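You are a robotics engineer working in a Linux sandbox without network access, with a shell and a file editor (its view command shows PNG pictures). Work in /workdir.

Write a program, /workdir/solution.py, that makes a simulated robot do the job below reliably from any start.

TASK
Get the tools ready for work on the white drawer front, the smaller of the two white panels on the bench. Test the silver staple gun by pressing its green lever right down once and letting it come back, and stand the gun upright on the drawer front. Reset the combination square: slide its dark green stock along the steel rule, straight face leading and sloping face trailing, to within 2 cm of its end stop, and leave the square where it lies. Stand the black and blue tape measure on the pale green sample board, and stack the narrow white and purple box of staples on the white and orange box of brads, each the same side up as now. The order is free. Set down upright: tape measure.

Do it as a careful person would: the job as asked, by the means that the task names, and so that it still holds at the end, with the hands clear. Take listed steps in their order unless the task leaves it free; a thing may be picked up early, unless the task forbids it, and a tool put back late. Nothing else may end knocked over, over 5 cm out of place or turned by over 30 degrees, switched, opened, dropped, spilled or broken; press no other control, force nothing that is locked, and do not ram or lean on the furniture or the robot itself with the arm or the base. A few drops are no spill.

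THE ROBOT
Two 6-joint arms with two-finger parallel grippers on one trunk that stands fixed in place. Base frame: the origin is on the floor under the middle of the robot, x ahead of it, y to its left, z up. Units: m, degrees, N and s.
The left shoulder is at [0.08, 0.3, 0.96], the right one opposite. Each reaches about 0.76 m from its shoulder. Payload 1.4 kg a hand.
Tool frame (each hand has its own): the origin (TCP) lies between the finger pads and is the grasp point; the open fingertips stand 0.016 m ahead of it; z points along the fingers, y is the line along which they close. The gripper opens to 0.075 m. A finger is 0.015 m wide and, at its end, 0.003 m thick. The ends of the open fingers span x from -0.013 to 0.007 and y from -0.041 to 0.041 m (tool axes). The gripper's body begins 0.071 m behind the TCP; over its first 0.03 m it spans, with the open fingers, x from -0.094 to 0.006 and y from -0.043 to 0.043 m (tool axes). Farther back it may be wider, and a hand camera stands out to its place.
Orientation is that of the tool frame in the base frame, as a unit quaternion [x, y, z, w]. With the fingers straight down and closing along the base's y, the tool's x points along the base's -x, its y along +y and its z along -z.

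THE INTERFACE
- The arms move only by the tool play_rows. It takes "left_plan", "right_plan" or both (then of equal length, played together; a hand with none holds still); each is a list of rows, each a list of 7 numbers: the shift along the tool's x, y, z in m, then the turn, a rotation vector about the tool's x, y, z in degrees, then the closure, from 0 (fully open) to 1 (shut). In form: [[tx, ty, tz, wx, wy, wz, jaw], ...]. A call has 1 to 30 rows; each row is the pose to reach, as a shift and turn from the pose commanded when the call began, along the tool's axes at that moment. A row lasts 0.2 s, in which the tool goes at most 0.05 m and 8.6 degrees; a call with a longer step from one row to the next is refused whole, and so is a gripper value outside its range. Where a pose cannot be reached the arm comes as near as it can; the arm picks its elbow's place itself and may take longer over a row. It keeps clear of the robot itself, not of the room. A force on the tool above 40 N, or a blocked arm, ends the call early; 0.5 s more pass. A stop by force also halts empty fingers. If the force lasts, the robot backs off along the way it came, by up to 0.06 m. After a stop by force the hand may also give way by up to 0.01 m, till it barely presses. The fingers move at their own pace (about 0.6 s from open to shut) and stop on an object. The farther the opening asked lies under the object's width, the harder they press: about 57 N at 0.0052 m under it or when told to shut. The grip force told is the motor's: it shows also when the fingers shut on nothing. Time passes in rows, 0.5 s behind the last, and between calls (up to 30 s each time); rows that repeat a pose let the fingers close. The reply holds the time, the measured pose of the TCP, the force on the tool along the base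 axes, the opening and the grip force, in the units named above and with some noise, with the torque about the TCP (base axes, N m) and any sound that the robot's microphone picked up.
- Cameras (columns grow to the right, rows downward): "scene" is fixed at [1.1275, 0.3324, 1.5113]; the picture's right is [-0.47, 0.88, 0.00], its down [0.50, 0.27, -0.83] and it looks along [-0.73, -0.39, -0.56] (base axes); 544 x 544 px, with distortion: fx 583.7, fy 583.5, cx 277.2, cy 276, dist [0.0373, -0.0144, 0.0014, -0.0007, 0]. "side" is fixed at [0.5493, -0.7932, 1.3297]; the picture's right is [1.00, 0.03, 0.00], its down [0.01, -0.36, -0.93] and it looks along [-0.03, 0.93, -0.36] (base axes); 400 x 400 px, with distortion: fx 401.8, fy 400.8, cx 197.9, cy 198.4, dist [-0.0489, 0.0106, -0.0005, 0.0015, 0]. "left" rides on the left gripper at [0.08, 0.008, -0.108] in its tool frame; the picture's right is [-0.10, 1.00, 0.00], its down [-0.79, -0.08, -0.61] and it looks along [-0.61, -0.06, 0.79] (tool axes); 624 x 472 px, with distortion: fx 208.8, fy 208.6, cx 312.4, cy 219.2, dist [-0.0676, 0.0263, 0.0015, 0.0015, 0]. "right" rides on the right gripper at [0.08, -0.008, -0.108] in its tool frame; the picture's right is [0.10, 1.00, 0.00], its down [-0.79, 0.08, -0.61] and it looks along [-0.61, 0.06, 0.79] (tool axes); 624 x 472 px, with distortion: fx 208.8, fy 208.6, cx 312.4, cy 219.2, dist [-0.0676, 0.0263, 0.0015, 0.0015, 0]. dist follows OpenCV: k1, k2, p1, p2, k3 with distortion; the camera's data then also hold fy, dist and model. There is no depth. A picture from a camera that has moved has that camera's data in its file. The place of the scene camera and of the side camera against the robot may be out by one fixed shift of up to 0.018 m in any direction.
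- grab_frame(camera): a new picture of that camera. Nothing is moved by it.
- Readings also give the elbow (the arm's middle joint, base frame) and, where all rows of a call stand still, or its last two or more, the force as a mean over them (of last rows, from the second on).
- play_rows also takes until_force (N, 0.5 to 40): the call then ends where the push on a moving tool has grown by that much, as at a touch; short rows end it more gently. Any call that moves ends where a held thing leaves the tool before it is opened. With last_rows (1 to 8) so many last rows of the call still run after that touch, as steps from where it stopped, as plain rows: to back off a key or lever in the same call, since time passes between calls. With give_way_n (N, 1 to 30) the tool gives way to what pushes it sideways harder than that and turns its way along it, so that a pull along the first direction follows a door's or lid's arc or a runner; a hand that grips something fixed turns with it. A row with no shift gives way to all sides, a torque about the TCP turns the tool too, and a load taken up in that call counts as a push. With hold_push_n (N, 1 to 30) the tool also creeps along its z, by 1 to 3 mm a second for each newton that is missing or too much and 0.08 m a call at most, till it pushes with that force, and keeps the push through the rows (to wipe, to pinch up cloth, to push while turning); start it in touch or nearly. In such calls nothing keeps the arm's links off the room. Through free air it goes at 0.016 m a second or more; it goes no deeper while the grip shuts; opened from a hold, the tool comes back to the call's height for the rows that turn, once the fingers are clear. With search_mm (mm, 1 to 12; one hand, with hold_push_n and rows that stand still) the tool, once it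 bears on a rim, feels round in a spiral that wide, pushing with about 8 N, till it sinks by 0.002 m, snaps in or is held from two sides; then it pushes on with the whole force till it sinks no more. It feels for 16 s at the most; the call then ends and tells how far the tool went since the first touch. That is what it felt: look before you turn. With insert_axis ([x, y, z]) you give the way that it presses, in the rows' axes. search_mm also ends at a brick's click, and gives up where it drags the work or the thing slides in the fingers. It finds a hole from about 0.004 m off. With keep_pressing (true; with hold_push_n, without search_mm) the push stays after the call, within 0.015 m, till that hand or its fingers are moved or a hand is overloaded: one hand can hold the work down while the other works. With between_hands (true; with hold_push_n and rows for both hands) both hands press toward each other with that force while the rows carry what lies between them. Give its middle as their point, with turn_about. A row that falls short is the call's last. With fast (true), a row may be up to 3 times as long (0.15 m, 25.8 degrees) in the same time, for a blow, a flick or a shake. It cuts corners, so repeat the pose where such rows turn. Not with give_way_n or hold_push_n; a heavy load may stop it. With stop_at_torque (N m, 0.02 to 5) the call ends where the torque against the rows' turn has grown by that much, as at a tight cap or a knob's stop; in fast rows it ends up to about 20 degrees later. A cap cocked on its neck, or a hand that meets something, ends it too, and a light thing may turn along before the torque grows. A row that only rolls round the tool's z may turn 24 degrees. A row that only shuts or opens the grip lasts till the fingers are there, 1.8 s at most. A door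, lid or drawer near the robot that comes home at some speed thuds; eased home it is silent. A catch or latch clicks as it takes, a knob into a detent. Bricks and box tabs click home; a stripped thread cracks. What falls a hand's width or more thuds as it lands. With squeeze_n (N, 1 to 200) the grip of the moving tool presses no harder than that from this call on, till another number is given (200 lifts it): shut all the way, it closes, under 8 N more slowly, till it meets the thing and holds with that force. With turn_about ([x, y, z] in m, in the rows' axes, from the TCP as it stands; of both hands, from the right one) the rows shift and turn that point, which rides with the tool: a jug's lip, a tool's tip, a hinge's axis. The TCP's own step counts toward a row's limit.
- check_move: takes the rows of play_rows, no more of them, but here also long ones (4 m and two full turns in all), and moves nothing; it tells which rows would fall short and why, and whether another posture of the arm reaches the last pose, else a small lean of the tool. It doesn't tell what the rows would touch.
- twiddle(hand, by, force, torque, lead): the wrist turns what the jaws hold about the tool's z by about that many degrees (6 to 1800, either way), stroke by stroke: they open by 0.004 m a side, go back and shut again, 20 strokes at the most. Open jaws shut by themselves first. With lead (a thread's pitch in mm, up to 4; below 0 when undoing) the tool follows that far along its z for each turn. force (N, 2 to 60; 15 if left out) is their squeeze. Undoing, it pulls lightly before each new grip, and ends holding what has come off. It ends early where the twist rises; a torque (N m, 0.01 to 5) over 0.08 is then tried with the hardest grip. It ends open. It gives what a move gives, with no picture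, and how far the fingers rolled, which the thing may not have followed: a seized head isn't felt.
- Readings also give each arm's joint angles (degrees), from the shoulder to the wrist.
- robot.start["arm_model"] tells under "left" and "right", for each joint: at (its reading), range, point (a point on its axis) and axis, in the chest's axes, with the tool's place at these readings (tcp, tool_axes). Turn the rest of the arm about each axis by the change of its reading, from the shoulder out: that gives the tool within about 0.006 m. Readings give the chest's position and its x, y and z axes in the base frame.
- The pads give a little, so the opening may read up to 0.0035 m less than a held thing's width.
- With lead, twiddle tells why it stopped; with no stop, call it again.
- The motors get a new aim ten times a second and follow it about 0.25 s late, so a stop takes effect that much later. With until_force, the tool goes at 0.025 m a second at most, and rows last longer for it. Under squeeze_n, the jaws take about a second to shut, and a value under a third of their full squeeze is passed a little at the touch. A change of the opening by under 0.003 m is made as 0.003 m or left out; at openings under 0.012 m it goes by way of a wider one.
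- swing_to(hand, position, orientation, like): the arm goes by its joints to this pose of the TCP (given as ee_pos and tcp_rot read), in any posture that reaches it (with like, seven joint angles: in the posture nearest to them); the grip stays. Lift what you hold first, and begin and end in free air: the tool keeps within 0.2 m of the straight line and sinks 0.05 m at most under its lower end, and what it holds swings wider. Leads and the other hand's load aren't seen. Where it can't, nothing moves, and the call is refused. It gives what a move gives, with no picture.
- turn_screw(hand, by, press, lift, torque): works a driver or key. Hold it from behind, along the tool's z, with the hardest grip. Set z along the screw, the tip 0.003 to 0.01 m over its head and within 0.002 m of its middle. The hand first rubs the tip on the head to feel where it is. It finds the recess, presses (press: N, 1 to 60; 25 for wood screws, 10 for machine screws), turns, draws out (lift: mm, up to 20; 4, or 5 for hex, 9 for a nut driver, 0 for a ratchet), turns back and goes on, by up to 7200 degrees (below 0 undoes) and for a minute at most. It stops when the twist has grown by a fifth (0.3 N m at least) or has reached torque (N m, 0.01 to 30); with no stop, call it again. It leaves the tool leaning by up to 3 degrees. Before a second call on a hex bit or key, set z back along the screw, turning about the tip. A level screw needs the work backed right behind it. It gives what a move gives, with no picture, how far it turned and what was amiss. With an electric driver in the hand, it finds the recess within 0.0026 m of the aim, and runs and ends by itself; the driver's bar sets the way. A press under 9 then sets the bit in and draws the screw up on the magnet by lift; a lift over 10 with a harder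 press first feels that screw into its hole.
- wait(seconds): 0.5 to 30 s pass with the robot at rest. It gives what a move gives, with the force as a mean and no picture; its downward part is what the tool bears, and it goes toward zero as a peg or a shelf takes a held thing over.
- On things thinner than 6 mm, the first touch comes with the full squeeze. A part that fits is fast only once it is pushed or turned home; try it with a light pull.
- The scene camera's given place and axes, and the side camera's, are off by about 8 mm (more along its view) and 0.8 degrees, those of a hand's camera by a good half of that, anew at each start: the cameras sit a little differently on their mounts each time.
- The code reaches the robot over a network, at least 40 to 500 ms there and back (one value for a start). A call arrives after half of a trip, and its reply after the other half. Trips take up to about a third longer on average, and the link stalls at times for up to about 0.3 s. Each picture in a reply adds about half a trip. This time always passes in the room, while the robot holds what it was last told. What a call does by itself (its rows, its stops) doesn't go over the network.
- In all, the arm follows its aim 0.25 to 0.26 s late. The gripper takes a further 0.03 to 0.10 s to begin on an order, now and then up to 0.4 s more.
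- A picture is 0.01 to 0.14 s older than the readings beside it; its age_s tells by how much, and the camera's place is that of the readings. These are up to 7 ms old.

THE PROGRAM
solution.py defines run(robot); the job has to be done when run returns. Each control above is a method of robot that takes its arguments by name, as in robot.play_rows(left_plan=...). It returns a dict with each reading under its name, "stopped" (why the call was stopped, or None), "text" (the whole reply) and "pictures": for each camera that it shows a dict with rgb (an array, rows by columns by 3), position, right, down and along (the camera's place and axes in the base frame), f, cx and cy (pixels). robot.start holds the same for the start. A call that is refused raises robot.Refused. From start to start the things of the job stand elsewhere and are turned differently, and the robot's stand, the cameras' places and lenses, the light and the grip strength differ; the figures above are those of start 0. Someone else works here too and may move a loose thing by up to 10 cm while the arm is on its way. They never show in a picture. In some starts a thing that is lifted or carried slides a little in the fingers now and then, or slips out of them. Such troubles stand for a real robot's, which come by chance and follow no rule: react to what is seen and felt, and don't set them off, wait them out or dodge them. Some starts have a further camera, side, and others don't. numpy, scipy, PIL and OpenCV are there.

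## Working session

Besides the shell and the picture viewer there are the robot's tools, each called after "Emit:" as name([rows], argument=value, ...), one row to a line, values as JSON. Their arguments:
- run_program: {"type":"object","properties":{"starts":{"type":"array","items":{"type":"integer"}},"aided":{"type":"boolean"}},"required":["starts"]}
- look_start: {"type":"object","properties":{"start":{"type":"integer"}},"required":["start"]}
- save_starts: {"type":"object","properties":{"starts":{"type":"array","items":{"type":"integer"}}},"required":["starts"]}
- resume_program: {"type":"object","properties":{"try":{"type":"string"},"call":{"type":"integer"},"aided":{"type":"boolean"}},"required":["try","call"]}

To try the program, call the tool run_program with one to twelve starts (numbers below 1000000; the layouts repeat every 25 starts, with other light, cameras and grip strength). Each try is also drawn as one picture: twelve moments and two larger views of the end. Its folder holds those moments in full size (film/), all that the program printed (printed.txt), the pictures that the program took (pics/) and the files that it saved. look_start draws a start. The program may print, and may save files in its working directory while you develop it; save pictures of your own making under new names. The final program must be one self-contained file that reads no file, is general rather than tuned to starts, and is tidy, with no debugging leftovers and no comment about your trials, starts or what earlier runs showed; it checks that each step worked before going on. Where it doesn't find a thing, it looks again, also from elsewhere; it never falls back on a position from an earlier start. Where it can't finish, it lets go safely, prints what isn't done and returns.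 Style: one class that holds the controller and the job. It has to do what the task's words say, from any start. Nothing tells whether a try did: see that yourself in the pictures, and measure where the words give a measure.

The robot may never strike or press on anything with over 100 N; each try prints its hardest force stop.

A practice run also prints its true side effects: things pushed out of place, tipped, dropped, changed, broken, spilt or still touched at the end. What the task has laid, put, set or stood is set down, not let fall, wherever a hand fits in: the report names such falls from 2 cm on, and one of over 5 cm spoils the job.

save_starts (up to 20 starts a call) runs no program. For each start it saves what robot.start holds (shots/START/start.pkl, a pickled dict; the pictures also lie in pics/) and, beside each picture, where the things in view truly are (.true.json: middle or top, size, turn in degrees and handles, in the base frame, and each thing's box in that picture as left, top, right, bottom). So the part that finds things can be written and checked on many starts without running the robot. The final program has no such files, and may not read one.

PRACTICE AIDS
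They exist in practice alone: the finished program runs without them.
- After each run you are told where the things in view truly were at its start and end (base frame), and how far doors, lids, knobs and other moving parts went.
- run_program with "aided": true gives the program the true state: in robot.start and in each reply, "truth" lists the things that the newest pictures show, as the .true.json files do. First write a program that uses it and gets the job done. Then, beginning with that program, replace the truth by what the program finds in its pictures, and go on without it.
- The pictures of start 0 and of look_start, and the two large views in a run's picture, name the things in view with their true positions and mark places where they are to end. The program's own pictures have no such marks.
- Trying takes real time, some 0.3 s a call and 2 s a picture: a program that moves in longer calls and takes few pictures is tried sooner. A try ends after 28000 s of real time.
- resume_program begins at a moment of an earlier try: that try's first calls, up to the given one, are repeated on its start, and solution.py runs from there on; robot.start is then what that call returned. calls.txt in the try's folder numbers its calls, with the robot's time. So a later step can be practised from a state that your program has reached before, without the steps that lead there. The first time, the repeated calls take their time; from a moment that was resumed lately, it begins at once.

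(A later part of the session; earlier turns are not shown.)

```bash
cd /workdir && cat src/3_job.py
```

```text
    # ---------------------------------------------------------------- taking and setting down

    def home_in(self, hand, name, poses, opening):
        """Takes the open fingers through poses in a thing's frame and looks at the thing from each."""
        planned = self.things[name]
        self.opening[hand] = opening
        self.travel(hand, self.joints_for(hand, planned @ poses[0]))
        for pose in poses[1:]:
            if not self.inspect(hand, name) or np.linalg.norm((self.things[name] - planned)[:3, 3]) > 0.015:
                raise RuntimeError(f"the {name} isn't where it was")
            self.glide(hand, self.things[name] @ pose, 0.05)
        self.settle(hand)
        self.inspect(hand, name)
        pose = self.things[name] @ poses[-1]
        if np.linalg.norm((self.true_pose(hand) - pose)[:3, 3]) > 0.002:
            self.glide(hand, pose, 0.04)
            self.settle(hand)

    def shut_on(self, hand, name):
        opening = self.opening[hand]
        if abs(self.grip(hand, 0) - THICKNESS[name]) > 0.006:
            self.grip(hand, opening)
            raise RuntimeError(f"the fingers didn't close on the {name}")

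    def take(self, hand, name):
        opening = self.opening[hand]
        self.shut_on(hand, name)
        origin = self.things.pop(name)
        in_hand = np.linalg.inv(self.true_pose(hand)) @ origin
        if name != "gun":  # the pads draw a light thing to their middle and square it up
            across = in_hand[:3, 1]
            in_hand = turn(np.degrees(np.cross(across, np.sign(across[1]) * Y))) @ in_hand
            in_hand[1, 3] = 0
        self.held[hand] = name, in_hand, origin, opening

    def bearing(self, hand):
        """Force and torque with which the hand carries what it holds."""
        name, in_hand, *_ = self.held[hand]
        tool = self.true_pose(hand)
        middle = apply(tool @ in_hand, [GUN_BALANCE if name == "gun" else 0, 0, 0.03])
        force = WEIGHT[name] * Z
        return np.r_[force, np.cross(middle - tool[:3, 3], force)]

    def carry(self, hand, pose, speed=0.06, push=None):
        """Takes the held thing straight to a pose of its own."""
        self.glide(hand, pose @ np.linalg.inv(self.held[hand][1]), speed, push)
        self.check_hold(hand)

    def check_hold(self, hand):
        name = self.held[hand][0]
        if self.reading[hand + "_width"] < THICKNESS[name] - 0.006:
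            raise RuntimeError(f"the {name} slipped out of the fingers")

    def set_down(self, hand, place):
        """Lowers the held thing until the hand no longer follows, eases off and lets go."""
        self.carry(hand, shift(0.005 * Z) @ place, 0.03)
        for depth in np.arange(0.001, 0.05, 0.006):
            height = self.true_pose(hand)[2, 3]
            self.carry(hand, shift(-depth * Z) @ place, 0.02, np.zeros(6))
            if height - self.true_pose(hand)[2, 3] < 0.003:
                break
        self.carry(hand, shift((self.miss(hand)[2] - 0.002 - depth) * Z) @ place, 0.04)
        self.let_go(hand, place)

    def let_go(self, hand, place):
        name, _, _, opening = self.held.pop(hand)
        self.expect(name, place)
        self.grip(hand, opening)

    def spot_below(self, hand):
        """The place on the bench right under the held thing, and whether it can be set down there."""
        name, in_hand, _, opening = self.held[hand]
        here = self.true_pose(hand) @ in_hand
        spot = shift([*here[:2, 3], BENCH]) @ turn(Z, heading(here))
        joints = self.inverse(hand, spot @ np.linalg.inv(in_hand))
        return spot, min(self.gap_of_load(name, spot), self.clearance(hand, joints, opening)) > 0.003

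    def withdraw(self, hand):
        """Draws the hand back from where it worked and parks it; what it holds is set down first."""
        if hand in self.held:
            name, in_hand, origin, _ = self.held[hand]
            here = self.true_pose(hand) @ in_hand
            spot, free = self.spot_below(hand)
            if self.reading[hand + "_width"] < THICKNESS[name] - 0.006:
                del self.held[hand]
                self.expect(name, spot, UNKNOWN["thing"])
            elif free:
                self.set_down(hand, spot)
            else:
                height = max(here[2, 3], origin[2, 3] + 0.015)
                self.carry(hand, shift((height - here[2, 3]) * Z) @ here, 0.04, self.bearing(hand))
                self.carry(hand, shift((height - origin[2, 3]) * Z) @ origin)
                self.set_down(hand, origin)
        if np.abs(self.goal[hand] - PARKED).max() > 1:
            pose = self.forward(hand, self.goal[hand])
            if self.push[hand].any():
                self.glide(hand, pose, push=np.zeros(6))
            if pose[2, 3] < BENCH + 0.15:
                self.glide(hand, shift(0.004 * Z) @ pose @ shift(-0.06 * Z), 0.05)
            self.travel(hand, PARKED)

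    # ---------------------------------------------------------------- moving a small thing

    def gap_of_load(self, name, poses):
        """Least distance of a carried thing from the others, for each of its poses."""
        x0, x1, y0, y1 = np.array(SOLIDS[name][0][:4]) / 1000
        points = [(x, y, 0) for x in np.linspace(x0, x1, 7) for y in (y0, y1)]
        return self.gap_to_things(apply(poses, points), 0, (name, "bench"))

    def plan_transfer(self, name, places, costs):
        """Cheapest way to take a thing to one of the places: cost, hand, grasp, opening, place, lift."""
        start = self.things[name]
        options = []
        for hand, side, tilt, (height, opening, awkward) in product(
                SIDE, (1, -1), np.arange(-52.5, 53, 7.5), GRIPS[name]):
            pointing = apply(turn(Y, tilt), -Z)
            middle = height + FINGERTIP * (1 if name == "tape" else -pointing[2])
            grasp = tool_pose(middle * Z, pointing, side * Y) @ shift(0.002 * X)
            (pick,), (lean,) = self.reach(hand, start @ grasp, 2)
            if lean > 10 or self.room(pick) < 2:
                continue
            ends = self.inverse(hand, shift([[[0, 0, 0]], [[0, 0, 0.015]]]) @ places @ grasp)
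            room = self.room(ends).min(0)
            cost = (costs + awkward + abs(tilt) / 45 + lean / 4 + np.maximum(10 - room, 0) / 5
                    + max(8 - self.room(pick), 0) / 10 + np.abs(ends[0, :, 4]) / 90
                    + np.abs(wrap(heading(places) - heading(start))) / 120
                    + np.abs(ends[0, :, 5] - pick[5]) / 240)
            cost[room < 1] = np.inf
            options += [(cost[i], hand, grasp, opening, places[i], np.array([pick, ends[0, i]]))
                        for i in np.argsort(cost)[:3] if room[i] > 1]
        best, beneath = (np.inf,), (name, "bench", "board", "rule", "brads" if name == "staples" else None)
        for cost, hand, grasp, opening, place, ends in sorted(options, key=lambda option: option[0]):
            if cost > best[0]:
                break
            level = blend(start, shift((start[2, 3] - place[2, 3]) * Z) @ place, np.linspace(0, 1, 12))
            lifts = max(place[2, 3] - start[2, 3], 0) + np.array([0.015, 0.03, 0.045, 0.06, 0.085])
            lift = next((lift for lift in lifts if self.gap_of_load(name, shift(lift * Z) @ level).min() > 0.008),
                        lifts[-1])
            way, leans = self.reach(hand, shift(lift * Z) @ level @ grasp)
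            if np.abs(np.diff(way, axis=0)).max() > 35 or self.room(way).min() < 0 or leans.max() > 20:
                continue
            gap = min(self.clearance(hand, np.vstack([ends, way]), width, beneath).min()
                      for width in (opening, THICKNESS[name]))
            ways_in = self.forward(hand, ends)[:, None] @ shift(np.outer([0, -0.015, -0.035], Z))
            low = self.clearance(hand, self.reach(hand, ways_in)[0], opening, (name,)).min()
            cost += (leans.max() / 20 + max(0.015 - gap, 0) / 0.004 + max(0.003 - low, 0) / 0.001
                     + 60 * (lift - lifts[0]))
            if gap > 0.002 and cost < best[0]:
                best = cost, hand, grasp, opening, place, lift
        return best

    def relay_places(self, name, target):
        """Free places on the bench between a thing and where it has to go, with their costs."""
        start, row = self.things[name], max(self.things["board"][0, 3] - 0.1, target[0, 3] - 0.1)
        places = np.array([shift([row + x, y, BENCH]) @ turn(Z, angle)
                           for x in (0, 0.015) for angle in range(0, 360, 30)
                           for y in np.linspace(start[1, 3], target[1, 3], 12)])
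        ends = np.linspace(-0.035, 0.035, 5)[:, None] * X + 0.01 * Z
        free = self.gap_to_things(apply(places, ends), 0.02, (name, "bench")) > 0.02
        costs = 20 * np.abs(places[:, 1, 3] - target[1, 3]) + np.abs(wrap(heading(places) - 90, 180)) / 45
        return places, np.where(free, costs, np.inf)

    def move_thing(self, name, support, spots, costs):
        """Puts a thing on one of the spots of its support, or first on the bench if that is too far."""
        places = self.things[support] @ spots
        plan = self.plan_transfer(name, places, costs)
        if plan[0] > 4.5:
            relay = self.plan_transfer(name, *self.relay_places(name, places[0]))
            if relay[0] < plan[0] + 3:
                self.transfer(name, "board", *relay[1:])
                plan = self.plan_transfer(name, self.things[support] @ spots, costs)
        if plan[0] == np.inf:
            raise RuntimeError(f"there is no way to move the {name}")
        self.transfer(name, support, *plan[1:])

    def transfer(self, name, landmark, hand, grasp, opening, place, lift):
        """Carries a thing to a place on or beside a landmark, with a look at both at every stage."""
        spot = np.linalg.inv(self.things[landmark]) @ place
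        self.home_in(hand, name, grasp @ shift(np.outer([-0.065, -0.035, 0], Z)), opening)
        start = self.things[name]
        self.take(hand, name)
        self.carry(hand, shift(0.004 * Z) @ start, push=self.bearing(hand))
        raised = shift(lift * Z) @ start
        for part in np.linspace(0, 1, 2 + int(np.linalg.norm((place - start)[:2, 3]) / 0.045)):
            self.carry(hand, blend(raised, shift((raised - place)[2, 3] * Z) @ place, part))
            self.inspect(hand, landmark)
            place = self.things[landmark] @ spot
            fingertips = apply(np.linalg.inv(self.held[hand][1]), FINGERTIP * Z)
            if 1000 * fingertips[2] > 0.6 * SOLIDS[name][-1][-1] and self.spot_below(hand)[1]:
                raise RuntimeError(f"the {name} slid down in the fingers")
        if landmark in self.lost:
            raise RuntimeError(f"the {landmark} isn't where it was")
        self.carry(hand, shift(0.012 * Z) @ place, 0.04)
        self.settle(hand)
        self.set_down(hand, place)
        self.withdraw(hand)

    # ---------------------------------------------------------------- the steps of the job

    def test_gun(self):
        """Pinches the end of the lever, so the gun can't tip, and presses it to its stop."""
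        hand, arm = "right", 0.120
        end = np.array([LEVER_PIVOT + arm, 0, LEVER_HEIGHT])
        for lean in range(40):
            pointing = apply(turn(X, lean), -Z)
            grasp = tool_pose(end - 0.009 * pointing / -pointing[2], pointing, Y)
            if self.room(self.inverse(hand, shift(0.006 * Z) @ self.things["gun"] @ grasp)) > 1:
                break
        self.home_in(hand, "gun", grasp @ shift(np.outer([-0.05, -0.025, 0], Z)), 0.06)
        self.shut_on(hand, "lever")
        start, thuds = self.true_pose(hand), self.thuds
        self.goal[hand] = self.read_joints(hand)
        inward, axis = -self.things["gun"][:3, 0], self.things["gun"][:3, 1]

        def pressed(drop):
            angle = min(drop / 0.052, 1) * LEVER_TRAVEL
            return displace(start, np.r_[arm * (1 - np.cos(np.radians(angle))) * inward - drop * Z,
                                         1.1 * angle * axis])

        last, drop = 4, 0
        try:
            for force in (8, 12, 16, 19, 21.5, *range(23, 31)):
                home = self.thuds > thuds and drop > 0.035
                deeper = min(drop + 0.002 * (force - last), 0.06)
                push = np.r_[force * (0.3 * min(deeper / 0.052, 1) * inward - Z), 0.65 * min(force / 12, 1) * axis]
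                aims = self.aims_along(hand, self.line(hand, pressed(deeper)), 0.04, push)
                joints = self.read_joints(hand)
                self.send(hand, np.clip(aims + aims[-1:], joints - STRAIN, joints + STRAIN))
                last, drop = force, start[2, 3] - self.true_pose(hand)[2, 3]
                if home:
                    break
            self.glide(hand, [pressed(drop / 2), pressed(0.002)], 0.04, np.zeros(6))
        finally:
            self.gun_tested = drop > (0.035 if self.thuds > thuds else 0.041)
            self.expect("gun", self.things["gun"])
            self.grip(hand, 0.06)
        self.withdraw(hand)

    def stand_gun(self):
        """Takes the gun by its lever with a level hand and stands it in the drawer front's panel."""
        hand, opening = "right", 0.036
        options = []
        for along, slant in product((-0.005, 0.002, 0.009, 0.016), range(-5, 21, 5)):
            pointing = apply(turn(Z, slant), Y)
            grasp = tool_pose([GUN_BALANCE + along, 0, LEVER_HEIGHT] + 0.018 * pointing, pointing, Z)
            way = self.inverse(hand, self.things["gun"] @ grasp @ shift(np.outer([0, -0.02, -0.04, -0.06], Z)))
            gap = self.clearance(hand, way, opening).min()
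            aside = self.clearance(hand, way, opening, ("gun",)).min()
            cost = 1000 * (max(0.010 - gap, 0) + max(0.018 - aside, 0) / 2) + abs(slant - 5) / 5 + 200 * abs(along)
            options.append((cost, grasp))
        grasp = min(options, key=lambda option: option[0])[1]
        way_in = [shift(up * Z) @ grasp @ turn(X, dip) @ shift(-back * Z)
                  for up, dip, back in ((0.006, 10, 0.075), (0.003, 5, 0.05), (0, 0, 0))]
        self.home_in(hand, "gun", way_in, opening)
        if "front" in self.lost:
            raise RuntimeError("the drawer front isn't where it was")
        start, front = self.things["gun"], self.things["front"]
        places = front @ turn(Z, 180 * (front[1, 0] > 0)) @ shift(
            [[along, 0.004, TOPS["front"]] for along in (0.05, 0.07, 0.025, 0)])
        place = max(places, key=lambda place: min(0.012, self.clearance(
            hand, self.inverse(hand, blend(shift(0.03 * Z) @ start, place, np.linspace(0.5, 1, 6)) @ grasp),
            opening, ("gun", "front")).min()))
        lift = shift((BENCH + 0.033 - start[2, 3]) * Z)
        self.take(hand, "gun")
        tool, load = np.linalg.inv(self.held[hand][1]), self.bearing(hand)
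        aims = []
        for pose, push, count in ((shift(0.002 * Z) @ start, load, 4), (lift @ start, load, 3),
                                  (shift(0.021 * Z) @ place, load, 12), (shift(0.001 * Z) @ place, load, 5),
                                  (shift(-0.002 * Z) @ place, np.zeros(6), 5)):
            aims += self.aims_along(hand, self.line(hand, pose @ tool), 0, push, count)
        self.send(hand, aims + aims[-1:])
        self.check_hold(hand)
        if self.miss(hand)[2] > 0.0075:
            raise RuntimeError("the gun came down on the frame of the drawer front")
        self.let_go(hand, place)
        self.glide(hand, place @ tool @ turn(X, 7), 0.04)  # lifts the wrist over what stands behind it
        self.withdraw(hand)

    def stand_tape(self):
        spots = np.array([shift([x, y, TOPS["board"]]) @ turn(Z, angle) for x in (0, -0.04, 0.04)
                          for y in (0, -0.015, 0.015) for angle in range(0, 360, 15)])
        self.move_thing("tape", "board", spots, 10 * np.hypot(spots[:, 0, 3], 2 * spots[:, 1, 3]))

    def stack_boxes(self):
        spots = shift(TOPS["brads"] * Z) @ turn(Z, np.arange(0, 360, 15))
        self.move_thing("staples", "brads", spots, np.abs(wrap(heading(spots), 180)) / 45)

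    def slide_left(self):
        """How far the stock is from its end stop."""
        return END_STOP + (np.linalg.inv(self.things["rule"]) @ self.things["stock"])[0, 3]

    def fingertip_on(self, hand, name, point, slant, opening):
        """Pose of an outward leaning hand, in a thing's frame, that has a fingertip on a point."""
        for lean in range(10, 60):
            pose = (tool_pose(point, [slant, np.tan(np.radians(lean)), -1], -X)
                    @ shift([-0.005, opening / 2, -FINGERTIP]))
            if self.room(self.inverse(hand, shift(0.02 * Z) @ self.things[name] @ pose)) > 5:
                break
        return pose

    def touch_down(self, hand, name, pose, opening, force):
        self.home_in(hand, name, shift(np.outer([0.045, 0.012], Z)) @ pose, opening)
        self.glide(hand, self.things[name] @ pose, 0.03, np.r_[-force * Z, 0, 0, 0])

    def rule_shows(self):
        """How much whiter than the bench beside it the right camera sees the rule's pinned end."""
        view = self.picture("right")
        self.place_camera(view)
        points = np.array([[(x, y + side, 0.003) for x, y in product((0.138, 0.141, 0.144), (-0.006, -0.002))]
                           for side in (0, -0.02)])
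        on, beside = self.colours(view, self.project(view, apply(self.things["rule"], points))).mean(1)
        return (on - beside) @ TONES["white"]

    def reset_square(self):
        """Pins the rule with the right hand and draws the stock along with a finger of the left."""
        hook = self.fingertip_on("left", "stock", [0.038, -0.006, 0.003], -0.3, WIDEST)
        pins = [self.fingertip_on("right", "rule", [x, 0, 0.003], slant, 0)
                for x, slant in ((0.12, -0.4), (0.11, -0.45), (0.12, -0.3))]
        gaps = self.clearance("right", self.inverse("right", self.things["rule"] @ pins), 0, ("bench", "rule"))
        self.touch_down("right", "rule", pins[gaps.clip(max=0.014).argmax()], 0, 11)
        self.touch_down("left", "stock", hook, WIDEST, 4.5)
        shown = self.rule_shows()
        stock, way, slid = self.things["stock"], self.slide_left() - 0.006, 0
        start, along, gap = self.forward("left", self.goal["left"]), -stock[:3, 0], 0.013
        try:
            for part, force in ((0, 4.5), (0.15, 5.5), (0.4, 5.5), (0.7, 5.5), (1, 6), (1, 7), (1, 8.5)):
                self.glide("left", shift((gap + part * way) * along) @ start, 0.03,
                           np.r_[force * along - 4.5 * Z, 0, 0, 0])
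                if self.miss("left")[2] > 0.005:
                    raise RuntimeError("the finger rode up over the stock")
                if self.rule_shows() < shown / 3:
                    raise RuntimeError("the rule slid along with the stock")
                slid = part * way + self.miss("left") @ along
                if slid > way - 0.003:
                    break
            self.glide("left", shift((slid + 0.008) * along) @ start, push=np.zeros(6))
        finally:
            self.expect("stock", shift(slid * along) @ stock)
        self.withdraw("left")
        self.withdraw("right")

    # ---------------------------------------------------------------- the job

    def rests_on(self, name, support, within):
        """Whether a thing was seen upright on a support, no farther than this from its middle."""
        if {name, support} & self.lost:
            return False
        offset = (np.linalg.inv(self.things[support]) @ self.things[name])[:3, 3] - TOPS[support] * Z
        return (abs(offset) < [*within, 0.006]).all()

    def work_left(self):
        """The steps that aren't done: their words, the things they need, and their methods."""
        steps = [("test the staple gun", {"gun"}, self.test_gun, self.gun_tested),
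                 ("stand the gun on the drawer front", {"gun", "front"}, self.stand_gun,
                  self.rests_on("gun", "front", (0.09, 0.02))),
                 ("stand the tape on the sample board", {"tape", "board"}, self.stand_tape,
                  self.rests_on("tape", "board", (0.065, 0.03))),
                 ("stack the staples on the brads", {"staples", "brads"}, self.stack_boxes,
                  self.rests_on("staples", "brads", (0.015, 0.012))),
                 ("reset the square", {"rule", "stock"}, self.reset_square,
                  not {"rule", "stock"} & self.lost and self.slide_left() < 0.015)]
        return [step[:3] for step in steps if not step[3]]

    def look_around(self):
        """Surveys the bench, again from other places as long as something is missing."""
        for swing in (0, 14, -18):
            self.survey(swing)
            if not self.lost:
                break

    def work(self):
        for hand in SIDE:
            self.glide(hand, shift([-0.02, 0, 0.12]) @ self.read_pose(hand), 0.15)
            self.drive(hand, PARKED, 0.15)
        tried = []
        while True:
            self.look_around()
            steps = [(words, step) for words, needs, step in self.work_left()
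                     if not needs & self.lost and tried.count(words) < 5]
            if not steps:
                return
            words, step = steps[0]
            tried.append(words)
            try:
                step()
            except (RuntimeError, self.robot.Refused) as trouble:
                print(f"Trying to {words}: {trouble}.")
                for hand in SIDE:
                    self.withdraw(hand)

    def run(self):
        try:
            self.work()
        except (RuntimeError, self.robot.Refused) as trouble:
            print(f"Giving up: {trouble}.")
        left = [words for words, *_ in self.work_left()]
        print("Not done: " + "; ".join(left) + "." if left else "The tools are ready.")
```

```bash
cd /workdir && cat src/2_see.py
```

```text
    # ---------------------------------------------------------------- outlines and pictures

    @staticmethod
    def edges_of(name):
        """Pieces of a thing's edges: middle, span, middle of the patch, both faces' normals, tone."""
        hulls = [ConvexHull(np.array(corners) / 1000) for _, corners in PATCHES[name]]
        pieces = []
        for hull, (tone, _) in zip(hulls, PATCHES[name]):
            for face, neighbours in enumerate(hull.neighbors):
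                for beside in neighbours[neighbours > face]:
                    normals = hull.equations[[face, beside], :3]
                    start, end = hull.points[np.intersect1d(*hull.simplices[[face, beside]])]
                    count = round(np.linalg.norm(end - start) / 0.003) * (normals[0] @ normals[1] < 0.999)
                    for index in range(count):
                        middle = start + (index + 0.5) / count * (end - start)
                        outside = [(other.equations @ [*middle, 1]).max() > 0.0005 for other in hulls]
                        if tone != PATCHES[name][0][0]:  # of a stripe only the edge across the label counts
                            wanted = (1000 * abs(middle[:2]) + 1 < SOLIDS[name][0][1:4:2]).all()
                        else:
                            wanted = name != "stock" or sum(outside) == len(hulls) - 1
                        if wanted:
                            pieces.append([middle, (end - start) / count, hull.points.mean(0),
                                           *normals, TONES[tone]])
        return np.array(pieces)

    @staticmethod
    def given_camera(picture):
        return tool_pose(picture["position"], picture["along"], np.array(picture["down"]))

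    def picture(self, hand):
        """A new view from a hand's camera: the picture with its lens, and how the arms stood."""
        view = dict(self.robot.grab_frame(camera=hand)["pictures"][hand], hand=hand)
        smooth = cv2.GaussianBlur(view["rgb"].astype(np.float32), (0, 0), 0.7)
        view["image"] = 0.7 * np.log(smooth + 12) - 0.15 * np.log(280 - smooth)  # opens up the highlights
        view["arms"] = {arm: (self.read_joints(arm), self.reading[arm + "_width"]) for arm in SIDE}
        tool = self.given_camera(view) @ np.linalg.inv(self.given_mount[hand])
        view["joints"] = self.angles(np.linalg.inv(self.shoulder(hand)) @ tool)
        return view

    def place_camera(self, view):
        """Brings a view's camera, and what blocks it, to where they are now thought to be."""
        view["pose"] = self.forward(view["hand"], view["joints"]) @ self.mount[view["hand"]]
        view["balls"] = [self.arm_balls(hand, *view["arms"][hand]) for hand in SIDE]
        view["held"] = {name: self.true_pose(hand) @ in_hand for hand, (name, in_hand, *_) in self.held.items()}

    @staticmethod
    def project(view, points):
        local = (points - view["pose"][:3, 3]) @ view["pose"][:3, :3]
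        x, y = np.moveaxis(local[..., :2] / np.maximum(local[..., 2:], 0.001), -1, 0)
        k1, k2, p1, p2, _ = view["dist"]
        square = x * x + y * y
        scale = 1 + square * (k1 + k2 * square) + 2 * (p1 * y + p2 * x)
        return np.stack([view["f"] * (x * scale + p2 * square) + view["cx"],
                         view["fy"] * (y * scale + p1 * square) + view["cy"]], -1)

    @staticmethod
    def colours(view, pixels):
        pixels = pixels.astype(np.float32)
        return cv2.remap(view["image"], pixels[..., 0], pixels[..., 1], cv2.INTER_LINEAR,
                         borderMode=cv2.BORDER_REPLICATE)

    def in_sight(self, view, points, things):
        """Which points lie in the picture and behind neither a thing nor an arm."""
        eye, pixels = view["pose"][:3, 3], self.project(view, points)
        rays = points - eye
        seen = ((pixels > 4) & (pixels < np.array(view["image"].shape[1::-1]) - 5)).all(1)
        seen &= rays @ view["pose"][:3, 2] > 0.03
        for name, pose in {**things, **view["held"]}.items():
            origin, ways = (eye - pose[:3, 3]) @ pose[:3, :3], rays @ pose[:3, :3] + 1e-12
            for solid in np.array(SOLIDS[name]) / 1000:
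                low, high = (solid[::2] + 0.0012 - origin) / ways, (solid[1::2] - 0.0012 - origin) / ways
                enter = np.minimum(low, high).max(1)
                seen &= (enter > np.maximum(low, high).min(1)) | (enter < 0) | (enter > 1)
        lengths = np.linalg.norm(rays, axis=1, keepdims=True)
        for centres, radii in view["balls"]:
            apart = np.linalg.norm(centres - eye, axis=1)
            depth = rays / lengths @ (centres - eye).T
            seen &= ~((apart > radii + 0.035) & (depth > 0) & (depth < lengths)
                      & (apart**2 - depth**2 < (radii + 0.003)**2)).any(1)
        return seen

    def trace(self, view, pieces):
        """Pieces of edge as a view shows them; the normals point into the patch."""
        points = pieces[:, 0]
        pixels = self.project(view, points)
        spans = self.project(view, points + pieces[:, 1]) - pixels
        lengths = np.linalg.norm(spans, axis=1)
        normals = spans[:, ::-1] * [1, -1] / lengths[:, None]
        inward = self.project(view, points + 0.01 * (pieces[:, 2] - points)) - pixels
        normals *= np.sign((inward * normals).sum(1, keepdims=True))
        return {"view": view, "points": points, "pixels": pixels, "normals": normals,
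                "tones": pieces[:, -1], "weights": np.minimum(lengths / 6, 1)}

    def outline(self, view, name, pose, edges=None):
        """The visible outline of a thing at a pose, and what part of the whole outline that is."""
        pieces = self.edges[edges or name].copy()
        pieces[:, :5] = pieces[:, :5] @ pose[:3, :3].T
        pieces[:, [0, 2]] += pose[:3, 3]
        facing = ((view["pose"][:3, 3] - pieces[:, :1]) * pieces[:, 3:5]).sum(2)
        pieces = pieces[facing[:, 0] * facing[:, 1] < 0]
        things = {**self.known(), name: pose}
        if name == "tape":  # the corners of its boxes would hide its round top
            del things[name]
        seen = self.in_sight(view, pieces[:, 0], things)
        return dict(self.trace(view, pieces[seen]), part=seen.mean())

    def outlines(self, views, name, pose, edges=None):
        """A thing's outlines in those of the views that show enough of it."""
        found = [self.outline(view, name, pose, edges) for view in views]
        least = 0.3 if len(views) == 1 else 0.12
        return [outline for outline in found if outline["part"] > least and outline["weights"].sum() > 8]

    def edge_offsets(self, outline, reach):
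        """How many pixels inward the picture's edge lies at each piece, and how clear it is."""
        steps = np.arange(-reach - 1.5, reach + 1.6, 0.5)
        across = outline["pixels"][:, None] + outline["normals"][:, None] * steps[:, None]
        tone = cv2.blur((self.colours(outline["view"], across) * outline["tones"][:, None]).sum(-1), (1, 5))
        rise = tone[:, 4:] - tone[:, :-4]
        before, middle, after, steps = rise[:, :-2], rise[:, 1:-1], rise[:, 2:], steps[3:-3]
        peaks = middle * (middle >= before) * (middle >= after)
        best = np.arange(len(peaks)), (peaks * (1 - 0.4 * (steps / reach)**2)).argmax(1)
        fine = (after - before)[best] / np.maximum((2 * middle - before - after)[best], 1e-6)
        return steps[best[1]] + 0.25 * fine.clip(-1, 1), (peaks[best] / 0.02 - 1).clip(0, 1)

    def agreement(self, views, name, pose):
        """Share of a thing's outline that lies on edges in the views, or None if too little shows."""
        shares, lengths = [], []
        for outline in self.outlines(views, name, pose):
            offsets, clear = self.edge_offsets(outline, 4)
            allowed = 1.5 + 0.15 / np.linalg.norm(outline["points"] - outline["view"]["pose"][:3, 3], axis=1)
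            shares.append(np.average(clear * (allowed - abs(offsets)).clip(0, 1), weights=outline["weights"]))
            lengths.append(outline["weights"].sum())
        return np.average(shares, weights=lengths) if shares else None

    def contrast(self, outline, pixels, width):
        inside, outside = (self.colours(outline["view"], pixels + side * width * outline["normals"])
                           for side in (1, -1))
        return ((inside - outside) * outline["tones"]).sum(-1)

    def match(self, outlines, pivot, spread, tries, widths=(4, 3, 2, 1.5)):
        """Shift and turn about a pivot, within the spread, that lays outlines best on edges."""
        shares = np.sqrt([outline["weights"].sum() for outline in outlines])
        outlines = [{key: value[::1 + len(outline["points"]) * len(outlines) // 200] if np.ndim(value) else value
                     for key, value in outline.items()} for outline in outlines]
        prior, best = np.linalg.inv(spread), np.zeros(6)
        for width in widths:
            changes = np.vstack([best, self.random.multivariate_normal(best, spread, tries)])
            moves = displace(shift(pivot), changes) @ shift(-pivot)
            costs = 0.002 * (changes @ prior * changes).sum(1)
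            for outline, share in zip(outlines, shares / shares.sum()):
                contrast = self.contrast(outline, self.project(outline["view"], apply(moves, outline["points"])), width)
                costs -= share * np.average(np.tanh(contrast / 0.15), 1, outline["weights"])
            order = np.argsort(costs)
            best, spread = changes[order[0]], 0.8 * np.cov(changes[order[:15]].T) + 0.05 * spread
        return best

    def calibrate_mount(self, hand, views):
        """Finds where a camera truly sits on its hand from how it sees the open fingers."""
        half = views[0]["arms"][hand][1] / 2
        pieces = []
        for side, ends in product((-1, 1), FINGER_EDGES):
            start, end = (np.array(ends) / 1000 + half * Y) * [1, side, 1]
            count = int(np.linalg.norm(end - start) / 0.004) + 3
            pieces += [[point, (end - start) / 2, [0, side * (half + 0.003), -0.033], TONES["black"]]
                       for point in np.linspace(start, end, count)]
        mount = self.given_mount[hand]
        view = dict(views[0], pose=mount, image=np.mean([view["image"] for view in views], 0))
        outline = dict(self.trace(view, np.array(pieces)), weights=np.ones(len(pieces)))
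        change = self.match([outline], mount[:3, 3], np.diag(UNKNOWN["mount"])**2, 1500, (4, 3, 2, 1.5, 1, 1))
        self.mount[hand] = displace(mount, -change)

    # ---------------------------------------------------------------- finding things

    def known(self):
        return {name: pose for name, pose in self.things.items() if name not in self.lost}

    def candidates(self, views, name, level):
        """Likely poses of a thing, from the views spread out flat at the height of its patches."""
        cell = 0.003
        grid = np.stack(np.meshgrid(np.arange(0.35, 0.95 if name in ("gun", "front") else 0.7, cell), np.arange(-0.5, 0.5, cell),
                                    level + self.edges[name][:, 2, 2].mean(), indexing="ij"), -1)[:, :, 0]
        others = {other: pose for other, pose in self.known().items() if other != name}
        sources = {tone: np.zeros(grid.shape[:2], np.float32) for tone, _ in PATCHES[name]}
        for view in views:
            flat = cv2.GaussianBlur(self.colours(view, self.project(view, grid)), (0, 0), 4 if name == "tape" else 0.8)
            coarse = grid[::3, ::3]
            seen = self.in_sight(view, coarse.reshape(-1, 3), others).reshape(coarse.shape[:2])
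            seen = seen.repeat(3, 0).repeat(3, 1)[:len(flat), :flat.shape[1]]
            for tone in sources:
                slopes = np.array(np.gradient(flat @ TONES[tone]))
                slopes *= seen / np.maximum(np.hypot(*slopes), 0.04)
                sources[tone] -= np.gradient(slopes[0], axis=0) + np.gradient(slopes[1], axis=1)
        half = int(np.linalg.norm(self.edges[name][:, 0, :2], axis=1).max() / cell) + 2
        angles = np.arange(-180, 0 if name in TWO_ENDED else 180, max(2, 150 // half))
        scores = np.zeros((len(angles), *grid.shape[:2]), np.float32)
        for score, angle in zip(scores, angles):
            masks = {tone: np.zeros((2 * half + 1, 2 * half + 1), np.float32) for tone in sources}
            for tone, corners in PATCHES[name]:
                corners = apply(turn(Z, angle), corners)[:, 1::-1] / 1000 / cell + half
                cv2.fillConvexPoly(masks[tone], cv2.convexHull(np.int32(16 * corners)), 1, shift=4)
            for tone in sources:
                score += cv2.filter2D(sources[tone], -1, masks[tone], borderType=cv2.BORDER_CONSTANT)
        if name not in ("front", "board"):
            above = (grid * [1, 1, 0] + (level + 0.022) * Z)[..., None, :]
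            scores[:, self.gap_to_things(above, 0, {name, "bench", "front", *self.lost}) < 0.005] = -np.inf
        poses = []
        for _ in range(3):
            row, column = np.unravel_index(scores.max(0).argmax(), grid.shape[:2])
            spot = scores[:, max(row - 7, 0):row + 8, max(column - 7, 0):column + 8]
            for _ in range(6 if name == "tape" else 3):  # the tape's heading hardly shows when flat
                index, down, across = np.unravel_index(spot.argmax(), spot.shape)
                x, y, _ = grid[max(row - 7, 0) + down, max(column - 7, 0) + across]
                poses.append(shift([x, y, level]) @ turn(Z, angles[index]))
                spot[abs(wrap(angles - angles[index])) < 16] = -np.inf
            spot[:] = -np.inf
        return poses

    def head_first(self, views, pose):
        """Of the two guns that could have this lever, the one whose head shows in the views."""
        def edginess(gun):
            return sum(abs(self.contrast(outline, outline["pixels"][None], 1.5)).clip(0, 0.04).mean() - 0.022
                       for outline in self.outlines(views, "gun", gun, "head"))

        return max(pose, pose @ shift(2 * self.edges["gun"][0, 2, 0] * X) @ turn(Z, 180), key=edginess)

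    def find_rule(self, views):
        """Finds the rule, which runs through the stock, by how far its edges go to either side."""
        def evidence(rule):
            return sum((np.tanh(self.contrast(outline, outline["pixels"][None], 2)[0] / 0.05) - 0.3)
                       @ outline["weights"] for outline in self.outlines(views, "rule", rule))

        rule = max(self.things["stock"] @ shift(np.outer(np.arange(-0.1, 0.085, 0.004), X)), key=evidence)
        if evidence(rule) < 0:
            self.lost.add("rule")
        elif "rule" in self.lost or np.linalg.norm((rule - self.things["rule"])[:3, 3]) > 0.01:
            self.expect("rule", rule)

    def refine(self, views, name, pose, deviations):
        """A likely pose of a thing moved to fit the views: the evidence for it, its agreement, the pose."""
        outlines = self.outlines(views, name, pose)
        if not outlines:
            return -1, 0, pose
        pose = displace(pose, self.match(outlines, pose[:3, 3], np.diag(deviations)**2, 200, (5, 3, 2, 1.5)))
        shown = sum(outline["part"] for outline in outlines) / (0.4 + 0.2 * len(views))
        agreement = self.agreement(views, name, pose) or 0
        return (agreement - 0.15) * np.sqrt(shown), agreement * min(shown, 1), pose

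    def search(self, views, name, enough):
        """Looks for a thing all over the bench and takes the best find if it agrees well enough."""
        last = [self.things[name]] if name in self.things else []
        levels = {round(BENCH + 0.012 * (name == "gun"), 3), *(round(pose[2, 3], 3) for pose in last)}
        finds = [(0, 0, pose) for pose in last + sum((self.candidates(views, name, z) for z in levels), [])]
        wide = 0.012 if name == "tape" else 0.005
        for deviations, count in (([wide, wide, 0.002, 0.7, 0.7, 7], 5), ([0.004, 0.004, 0.002, 0.5, 0.5, 6], 2),
                                  ([0.002, 0.002, 0.001, 0.3, 0.3, 2], 1)):
            finds = sorted((self.refine(views, name, pose, deviations) for _, _, pose in finds),
                           key=lambda find: -find[0])[:count]
        best = finds[0][1:] if finds and finds[0][1] > enough else (enough, None)
        if best[1] is not None:
            self.expect(name, self.head_first(views, best[1]) if name == "gun" else best[1], UNKNOWN["thing"])
        return best[1] is not None

    # ---------------------------------------------------------------- keeping track

    def loosen(self, name, deviations, afresh=False):
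        """Makes the filter less sure of something, or lets it forget all it knew about it."""
        if afresh:
            self.spread[SLOT[name]] = self.spread[:, SLOT[name]] = 0
        self.spread[SLOT[name], SLOT[name]] += np.diag(deviations)**2

    def expect(self, name, pose, deviations=NUDGE):
        self.things[name] = pose
        self.loosen(name, deviations, afresh=True)
        self.lost.discard(name)

    def forget(self):
        for name in SLOT:
            kind = "thing" if name in SOLIDS else "arm" if name in SIDE else name.split()[-1]
            self.loosen(name, UNKNOWN[kind], afresh=True)

    def correct(self, change):
        for poses in (self.things, self.stand):
            for name, pose in poses.items():
                poses[name] = displace(pose, change[SLOT[name]])
        for hand in SIDE:
            self.offset[hand] = self.offset[hand] + change[SLOT[hand + " joints"]]

    def camera_slopes(self, view):
        """How the camera shifts and turns with each number of the filter's state."""
        hand, eye = view["hand"], view["pose"][:3, 3]
        slopes = np.zeros((len(self.spread), 6))
        slopes[SLOT[hand]] = np.eye(6)
        slopes[SLOT[hand]][3:, :3] = np.radians(np.cross(np.eye(3), eye - self.stand[hand][:3, 3]))
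        moves = self.jacobian(hand, view["joints"])
        sway = np.cross(moves[:, 3:], eye - self.forward(hand, view["joints"])[:3, 3])
        slopes[SLOT[hand + " joints"]] = np.c_[np.radians(moves[:, :3] + sway), moves[:, 3:]]
        return slopes

    def in_view(self, view):
        """Outlines of the known things that show in a view."""
        self.place_camera(view)
        found = {name: self.outline(view, name, pose) for name, pose in self.known().items()}
        return {name: outline for name, outline in found.items() if len(outline["points"]) > 3}

    def fit(self, view, change, reaches):
        """Kalman update by a view's edges; adds to the change so far and returns the new spread."""
        prior = np.linalg.inv(self.spread)
        information = prior
        for reach in reaches:
            outlines = self.in_view(view)
            camera, slopes = view["pose"], self.camera_slopes(view)
            rows, offsets, weights = [np.zeros((0, len(prior)))], [[]], [[]]
            for name, outline in outlines.items():
                points = outline["points"]
                nudged = self.project(view, points[:, None] + 1e-5 * np.eye(3))
                pull = ((nudged - outline["pixels"][:, None]) * outline["normals"][:, None]).sum(-1) / 1e-5
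                row = -np.c_[pull, np.radians(np.cross(points - camera[:3, 3], pull))] @ slopes.T
                row[:, SLOT[name]] = np.c_[pull, np.radians(np.cross(points - self.things[name][:3, 3], pull))]
                offset, clear = self.edge_offsets(outline, reach)
                rows.append(row)
                offsets.append(offset)
                weights.append(clear * outline["weights"])
            rows, offsets, weights = np.vstack(rows), np.hstack(offsets), np.hstack(weights)
            step = np.zeros(len(prior))
            for _ in range(5):
                trusted = rows.T * weights / (1 + ((offsets - rows @ step) / max(reach / 4, 0.6))**2)
                information = prior + trusted @ rows
                step = np.linalg.solve(information, trusted @ offsets - prior @ change)
            self.correct(step)
            change += step
        self.place_camera(view)
        return np.linalg.inv(information)

    def support_of(self, name, pose):
        """The thing on which another one rests at this pose, if any."""
        for other in ("brads", "board", "front") if name in WEIGHT else ():
            if other in self.things:
                local = np.linalg.inv(self.things[other]) @ pose
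                if (1000 * abs(local[:2, 3]) < SOLIDS[other][0][1:4:2]).all():
                    return other
        return None

    def let_rest(self, name, change):
        """Makes the filter expect a thing to stand level on the bench or on what lies under it."""
        pose, rows = self.things[name], np.arange(len(change))[SLOT[name]][2:5]
        support = self.support_of(name, pose) or ("board" if name == "gun" and "board" not in self.things else None)
        change[rows] = pose[2, 3] - BENCH - TOPS.get(support, 0), *np.degrees(np.cross(Z, pose[:3, 2]))[:2]
        self.spread[rows] = self.spread[:, rows] = 0
        self.spread[rows, rows] = np.square(UNKNOWN["thing"][2:5])

    def see(self, view, seek=()):
        """Takes in a view; things that aren't where they were count as lost unless they are sought."""
        change = np.zeros(len(self.spread))
        for thing in self.things:
            self.loosen(thing, DRIFT["thing"])
            self.let_rest(thing, change)
        self.loosen(view["hand"], DRIFT["arm"])
        self.loosen(view["hand"] + " joints", DRIFT["joints"])
        outlines = self.in_view(view)
        slopes = self.camera_slopes(view)
        spread = slopes.T @ self.spread @ slopes
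        if outlines and np.trace(spread[3:, 3:]) > 3 and np.mean(
                [self.agreement([view], thing, self.things[thing]) or 0 for thing in outlines]) < 0.45:
            sway = self.match(list(outlines.values()), view["pose"][:3, 3], 1.5 * spread, 2500, (6, 4, 3, 2))
            step = -self.spread @ slopes @ np.linalg.solve(spread, sway)
            self.correct(step)
            change += step
        self.fit(view, change, (8, 5, 3))
        for thing, pose in self.things.items():
            agreement = self.agreement([view], thing, pose)
            if agreement is not None and agreement < 0.3:
                self.lost.add(thing)
            elif agreement is not None and agreement > 0.65:
                self.lost.discard(thing)
        for thing in seek:
            if thing in self.lost and self.search([view], thing, 0.75):
                change[SLOT[thing]] = 0
                self.let_rest(thing, change)
        self.spread = self.fit(view, change, (4, 3, 2))

    def take_stock(self, views):
        """Takes in views from several sides and finds in them every thing that isn't in its place."""
        for view in views:
            self.see(view)
        for name in [name for name in SOLIDS if name != "rule"]:
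            agreement = name in self.things and self.agreement(views, name, self.things[name]) or 0
            if agreement > 0.65 or self.search(views, name, max(agreement + 0.05, 0.5)) or agreement > 0.45:
                self.lost.discard(name)
        if "gun" in self.things:
            self.things["gun"] = self.head_first(views, self.things["gun"])
        if "stock" not in self.lost:
            self.find_rule(views)

    def survey(self, swing=0):
        """Looks over the bench with each hand in turn, from lookouts swung inward by an angle."""
        views = []
        for hand in ("right", "left"):
            self.opening[hand] = WIDEST
            for lookout in LOOKOUTS:
                self.travel(hand, np.r_[-SIDE[hand] * (lookout[0] + swing), lookout[1:]])
                views.append(self.picture(hand))
            self.travel(hand, PARKED)
        if len(self.known()) < 3:
            self.lost = set(SOLIDS)
            self.forget()
            for hand in SIDE:
                self.calibrate_mount(hand, [view for view in views if view["hand"] == hand])
            for view in views:
                self.see(view, LANDMARKS)
            self.forget()
            for view in views:
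                self.see(view)
        self.take_stock(views)
        self.take_stock(views)

    def follow_load(self, view):
        """Corrects where a held thing sits in the fingers if a view shows that it has slid down."""
        hand = view["hand"]
        name, in_hand, *rest = self.held[hand]
        pose = view["held"].pop(name)
        finds = [self.refine([view], name, shift(-drop * Z) @ pose, [0.001, 0.001, 0.003, 1, 1, 1.5])
                 for drop in np.arange(0, SOLIDS[name][-1][-1] / 1500, 0.007)]
        evidence, _, found = max(finds, key=lambda find: find[0])
        drop = pose[2, 3] - found[2, 3]
        if evidence > finds[0][0] + 0.15 and drop > 0.005:
            self.held[hand] = name, np.linalg.inv(self.true_pose(hand)) @ shift(-drop * Z) @ pose, *rest
        self.place_camera(view)

    def inspect(self, hand, name):
        """Looks at a thing from nearby to correct its place; tells whether it is still there."""
        view = self.picture(hand)
        self.loosen(name, NUDGE / 5)
        self.see(view)
        if hand in self.held:
            self.follow_load(view)
        return name not in self.lost
```

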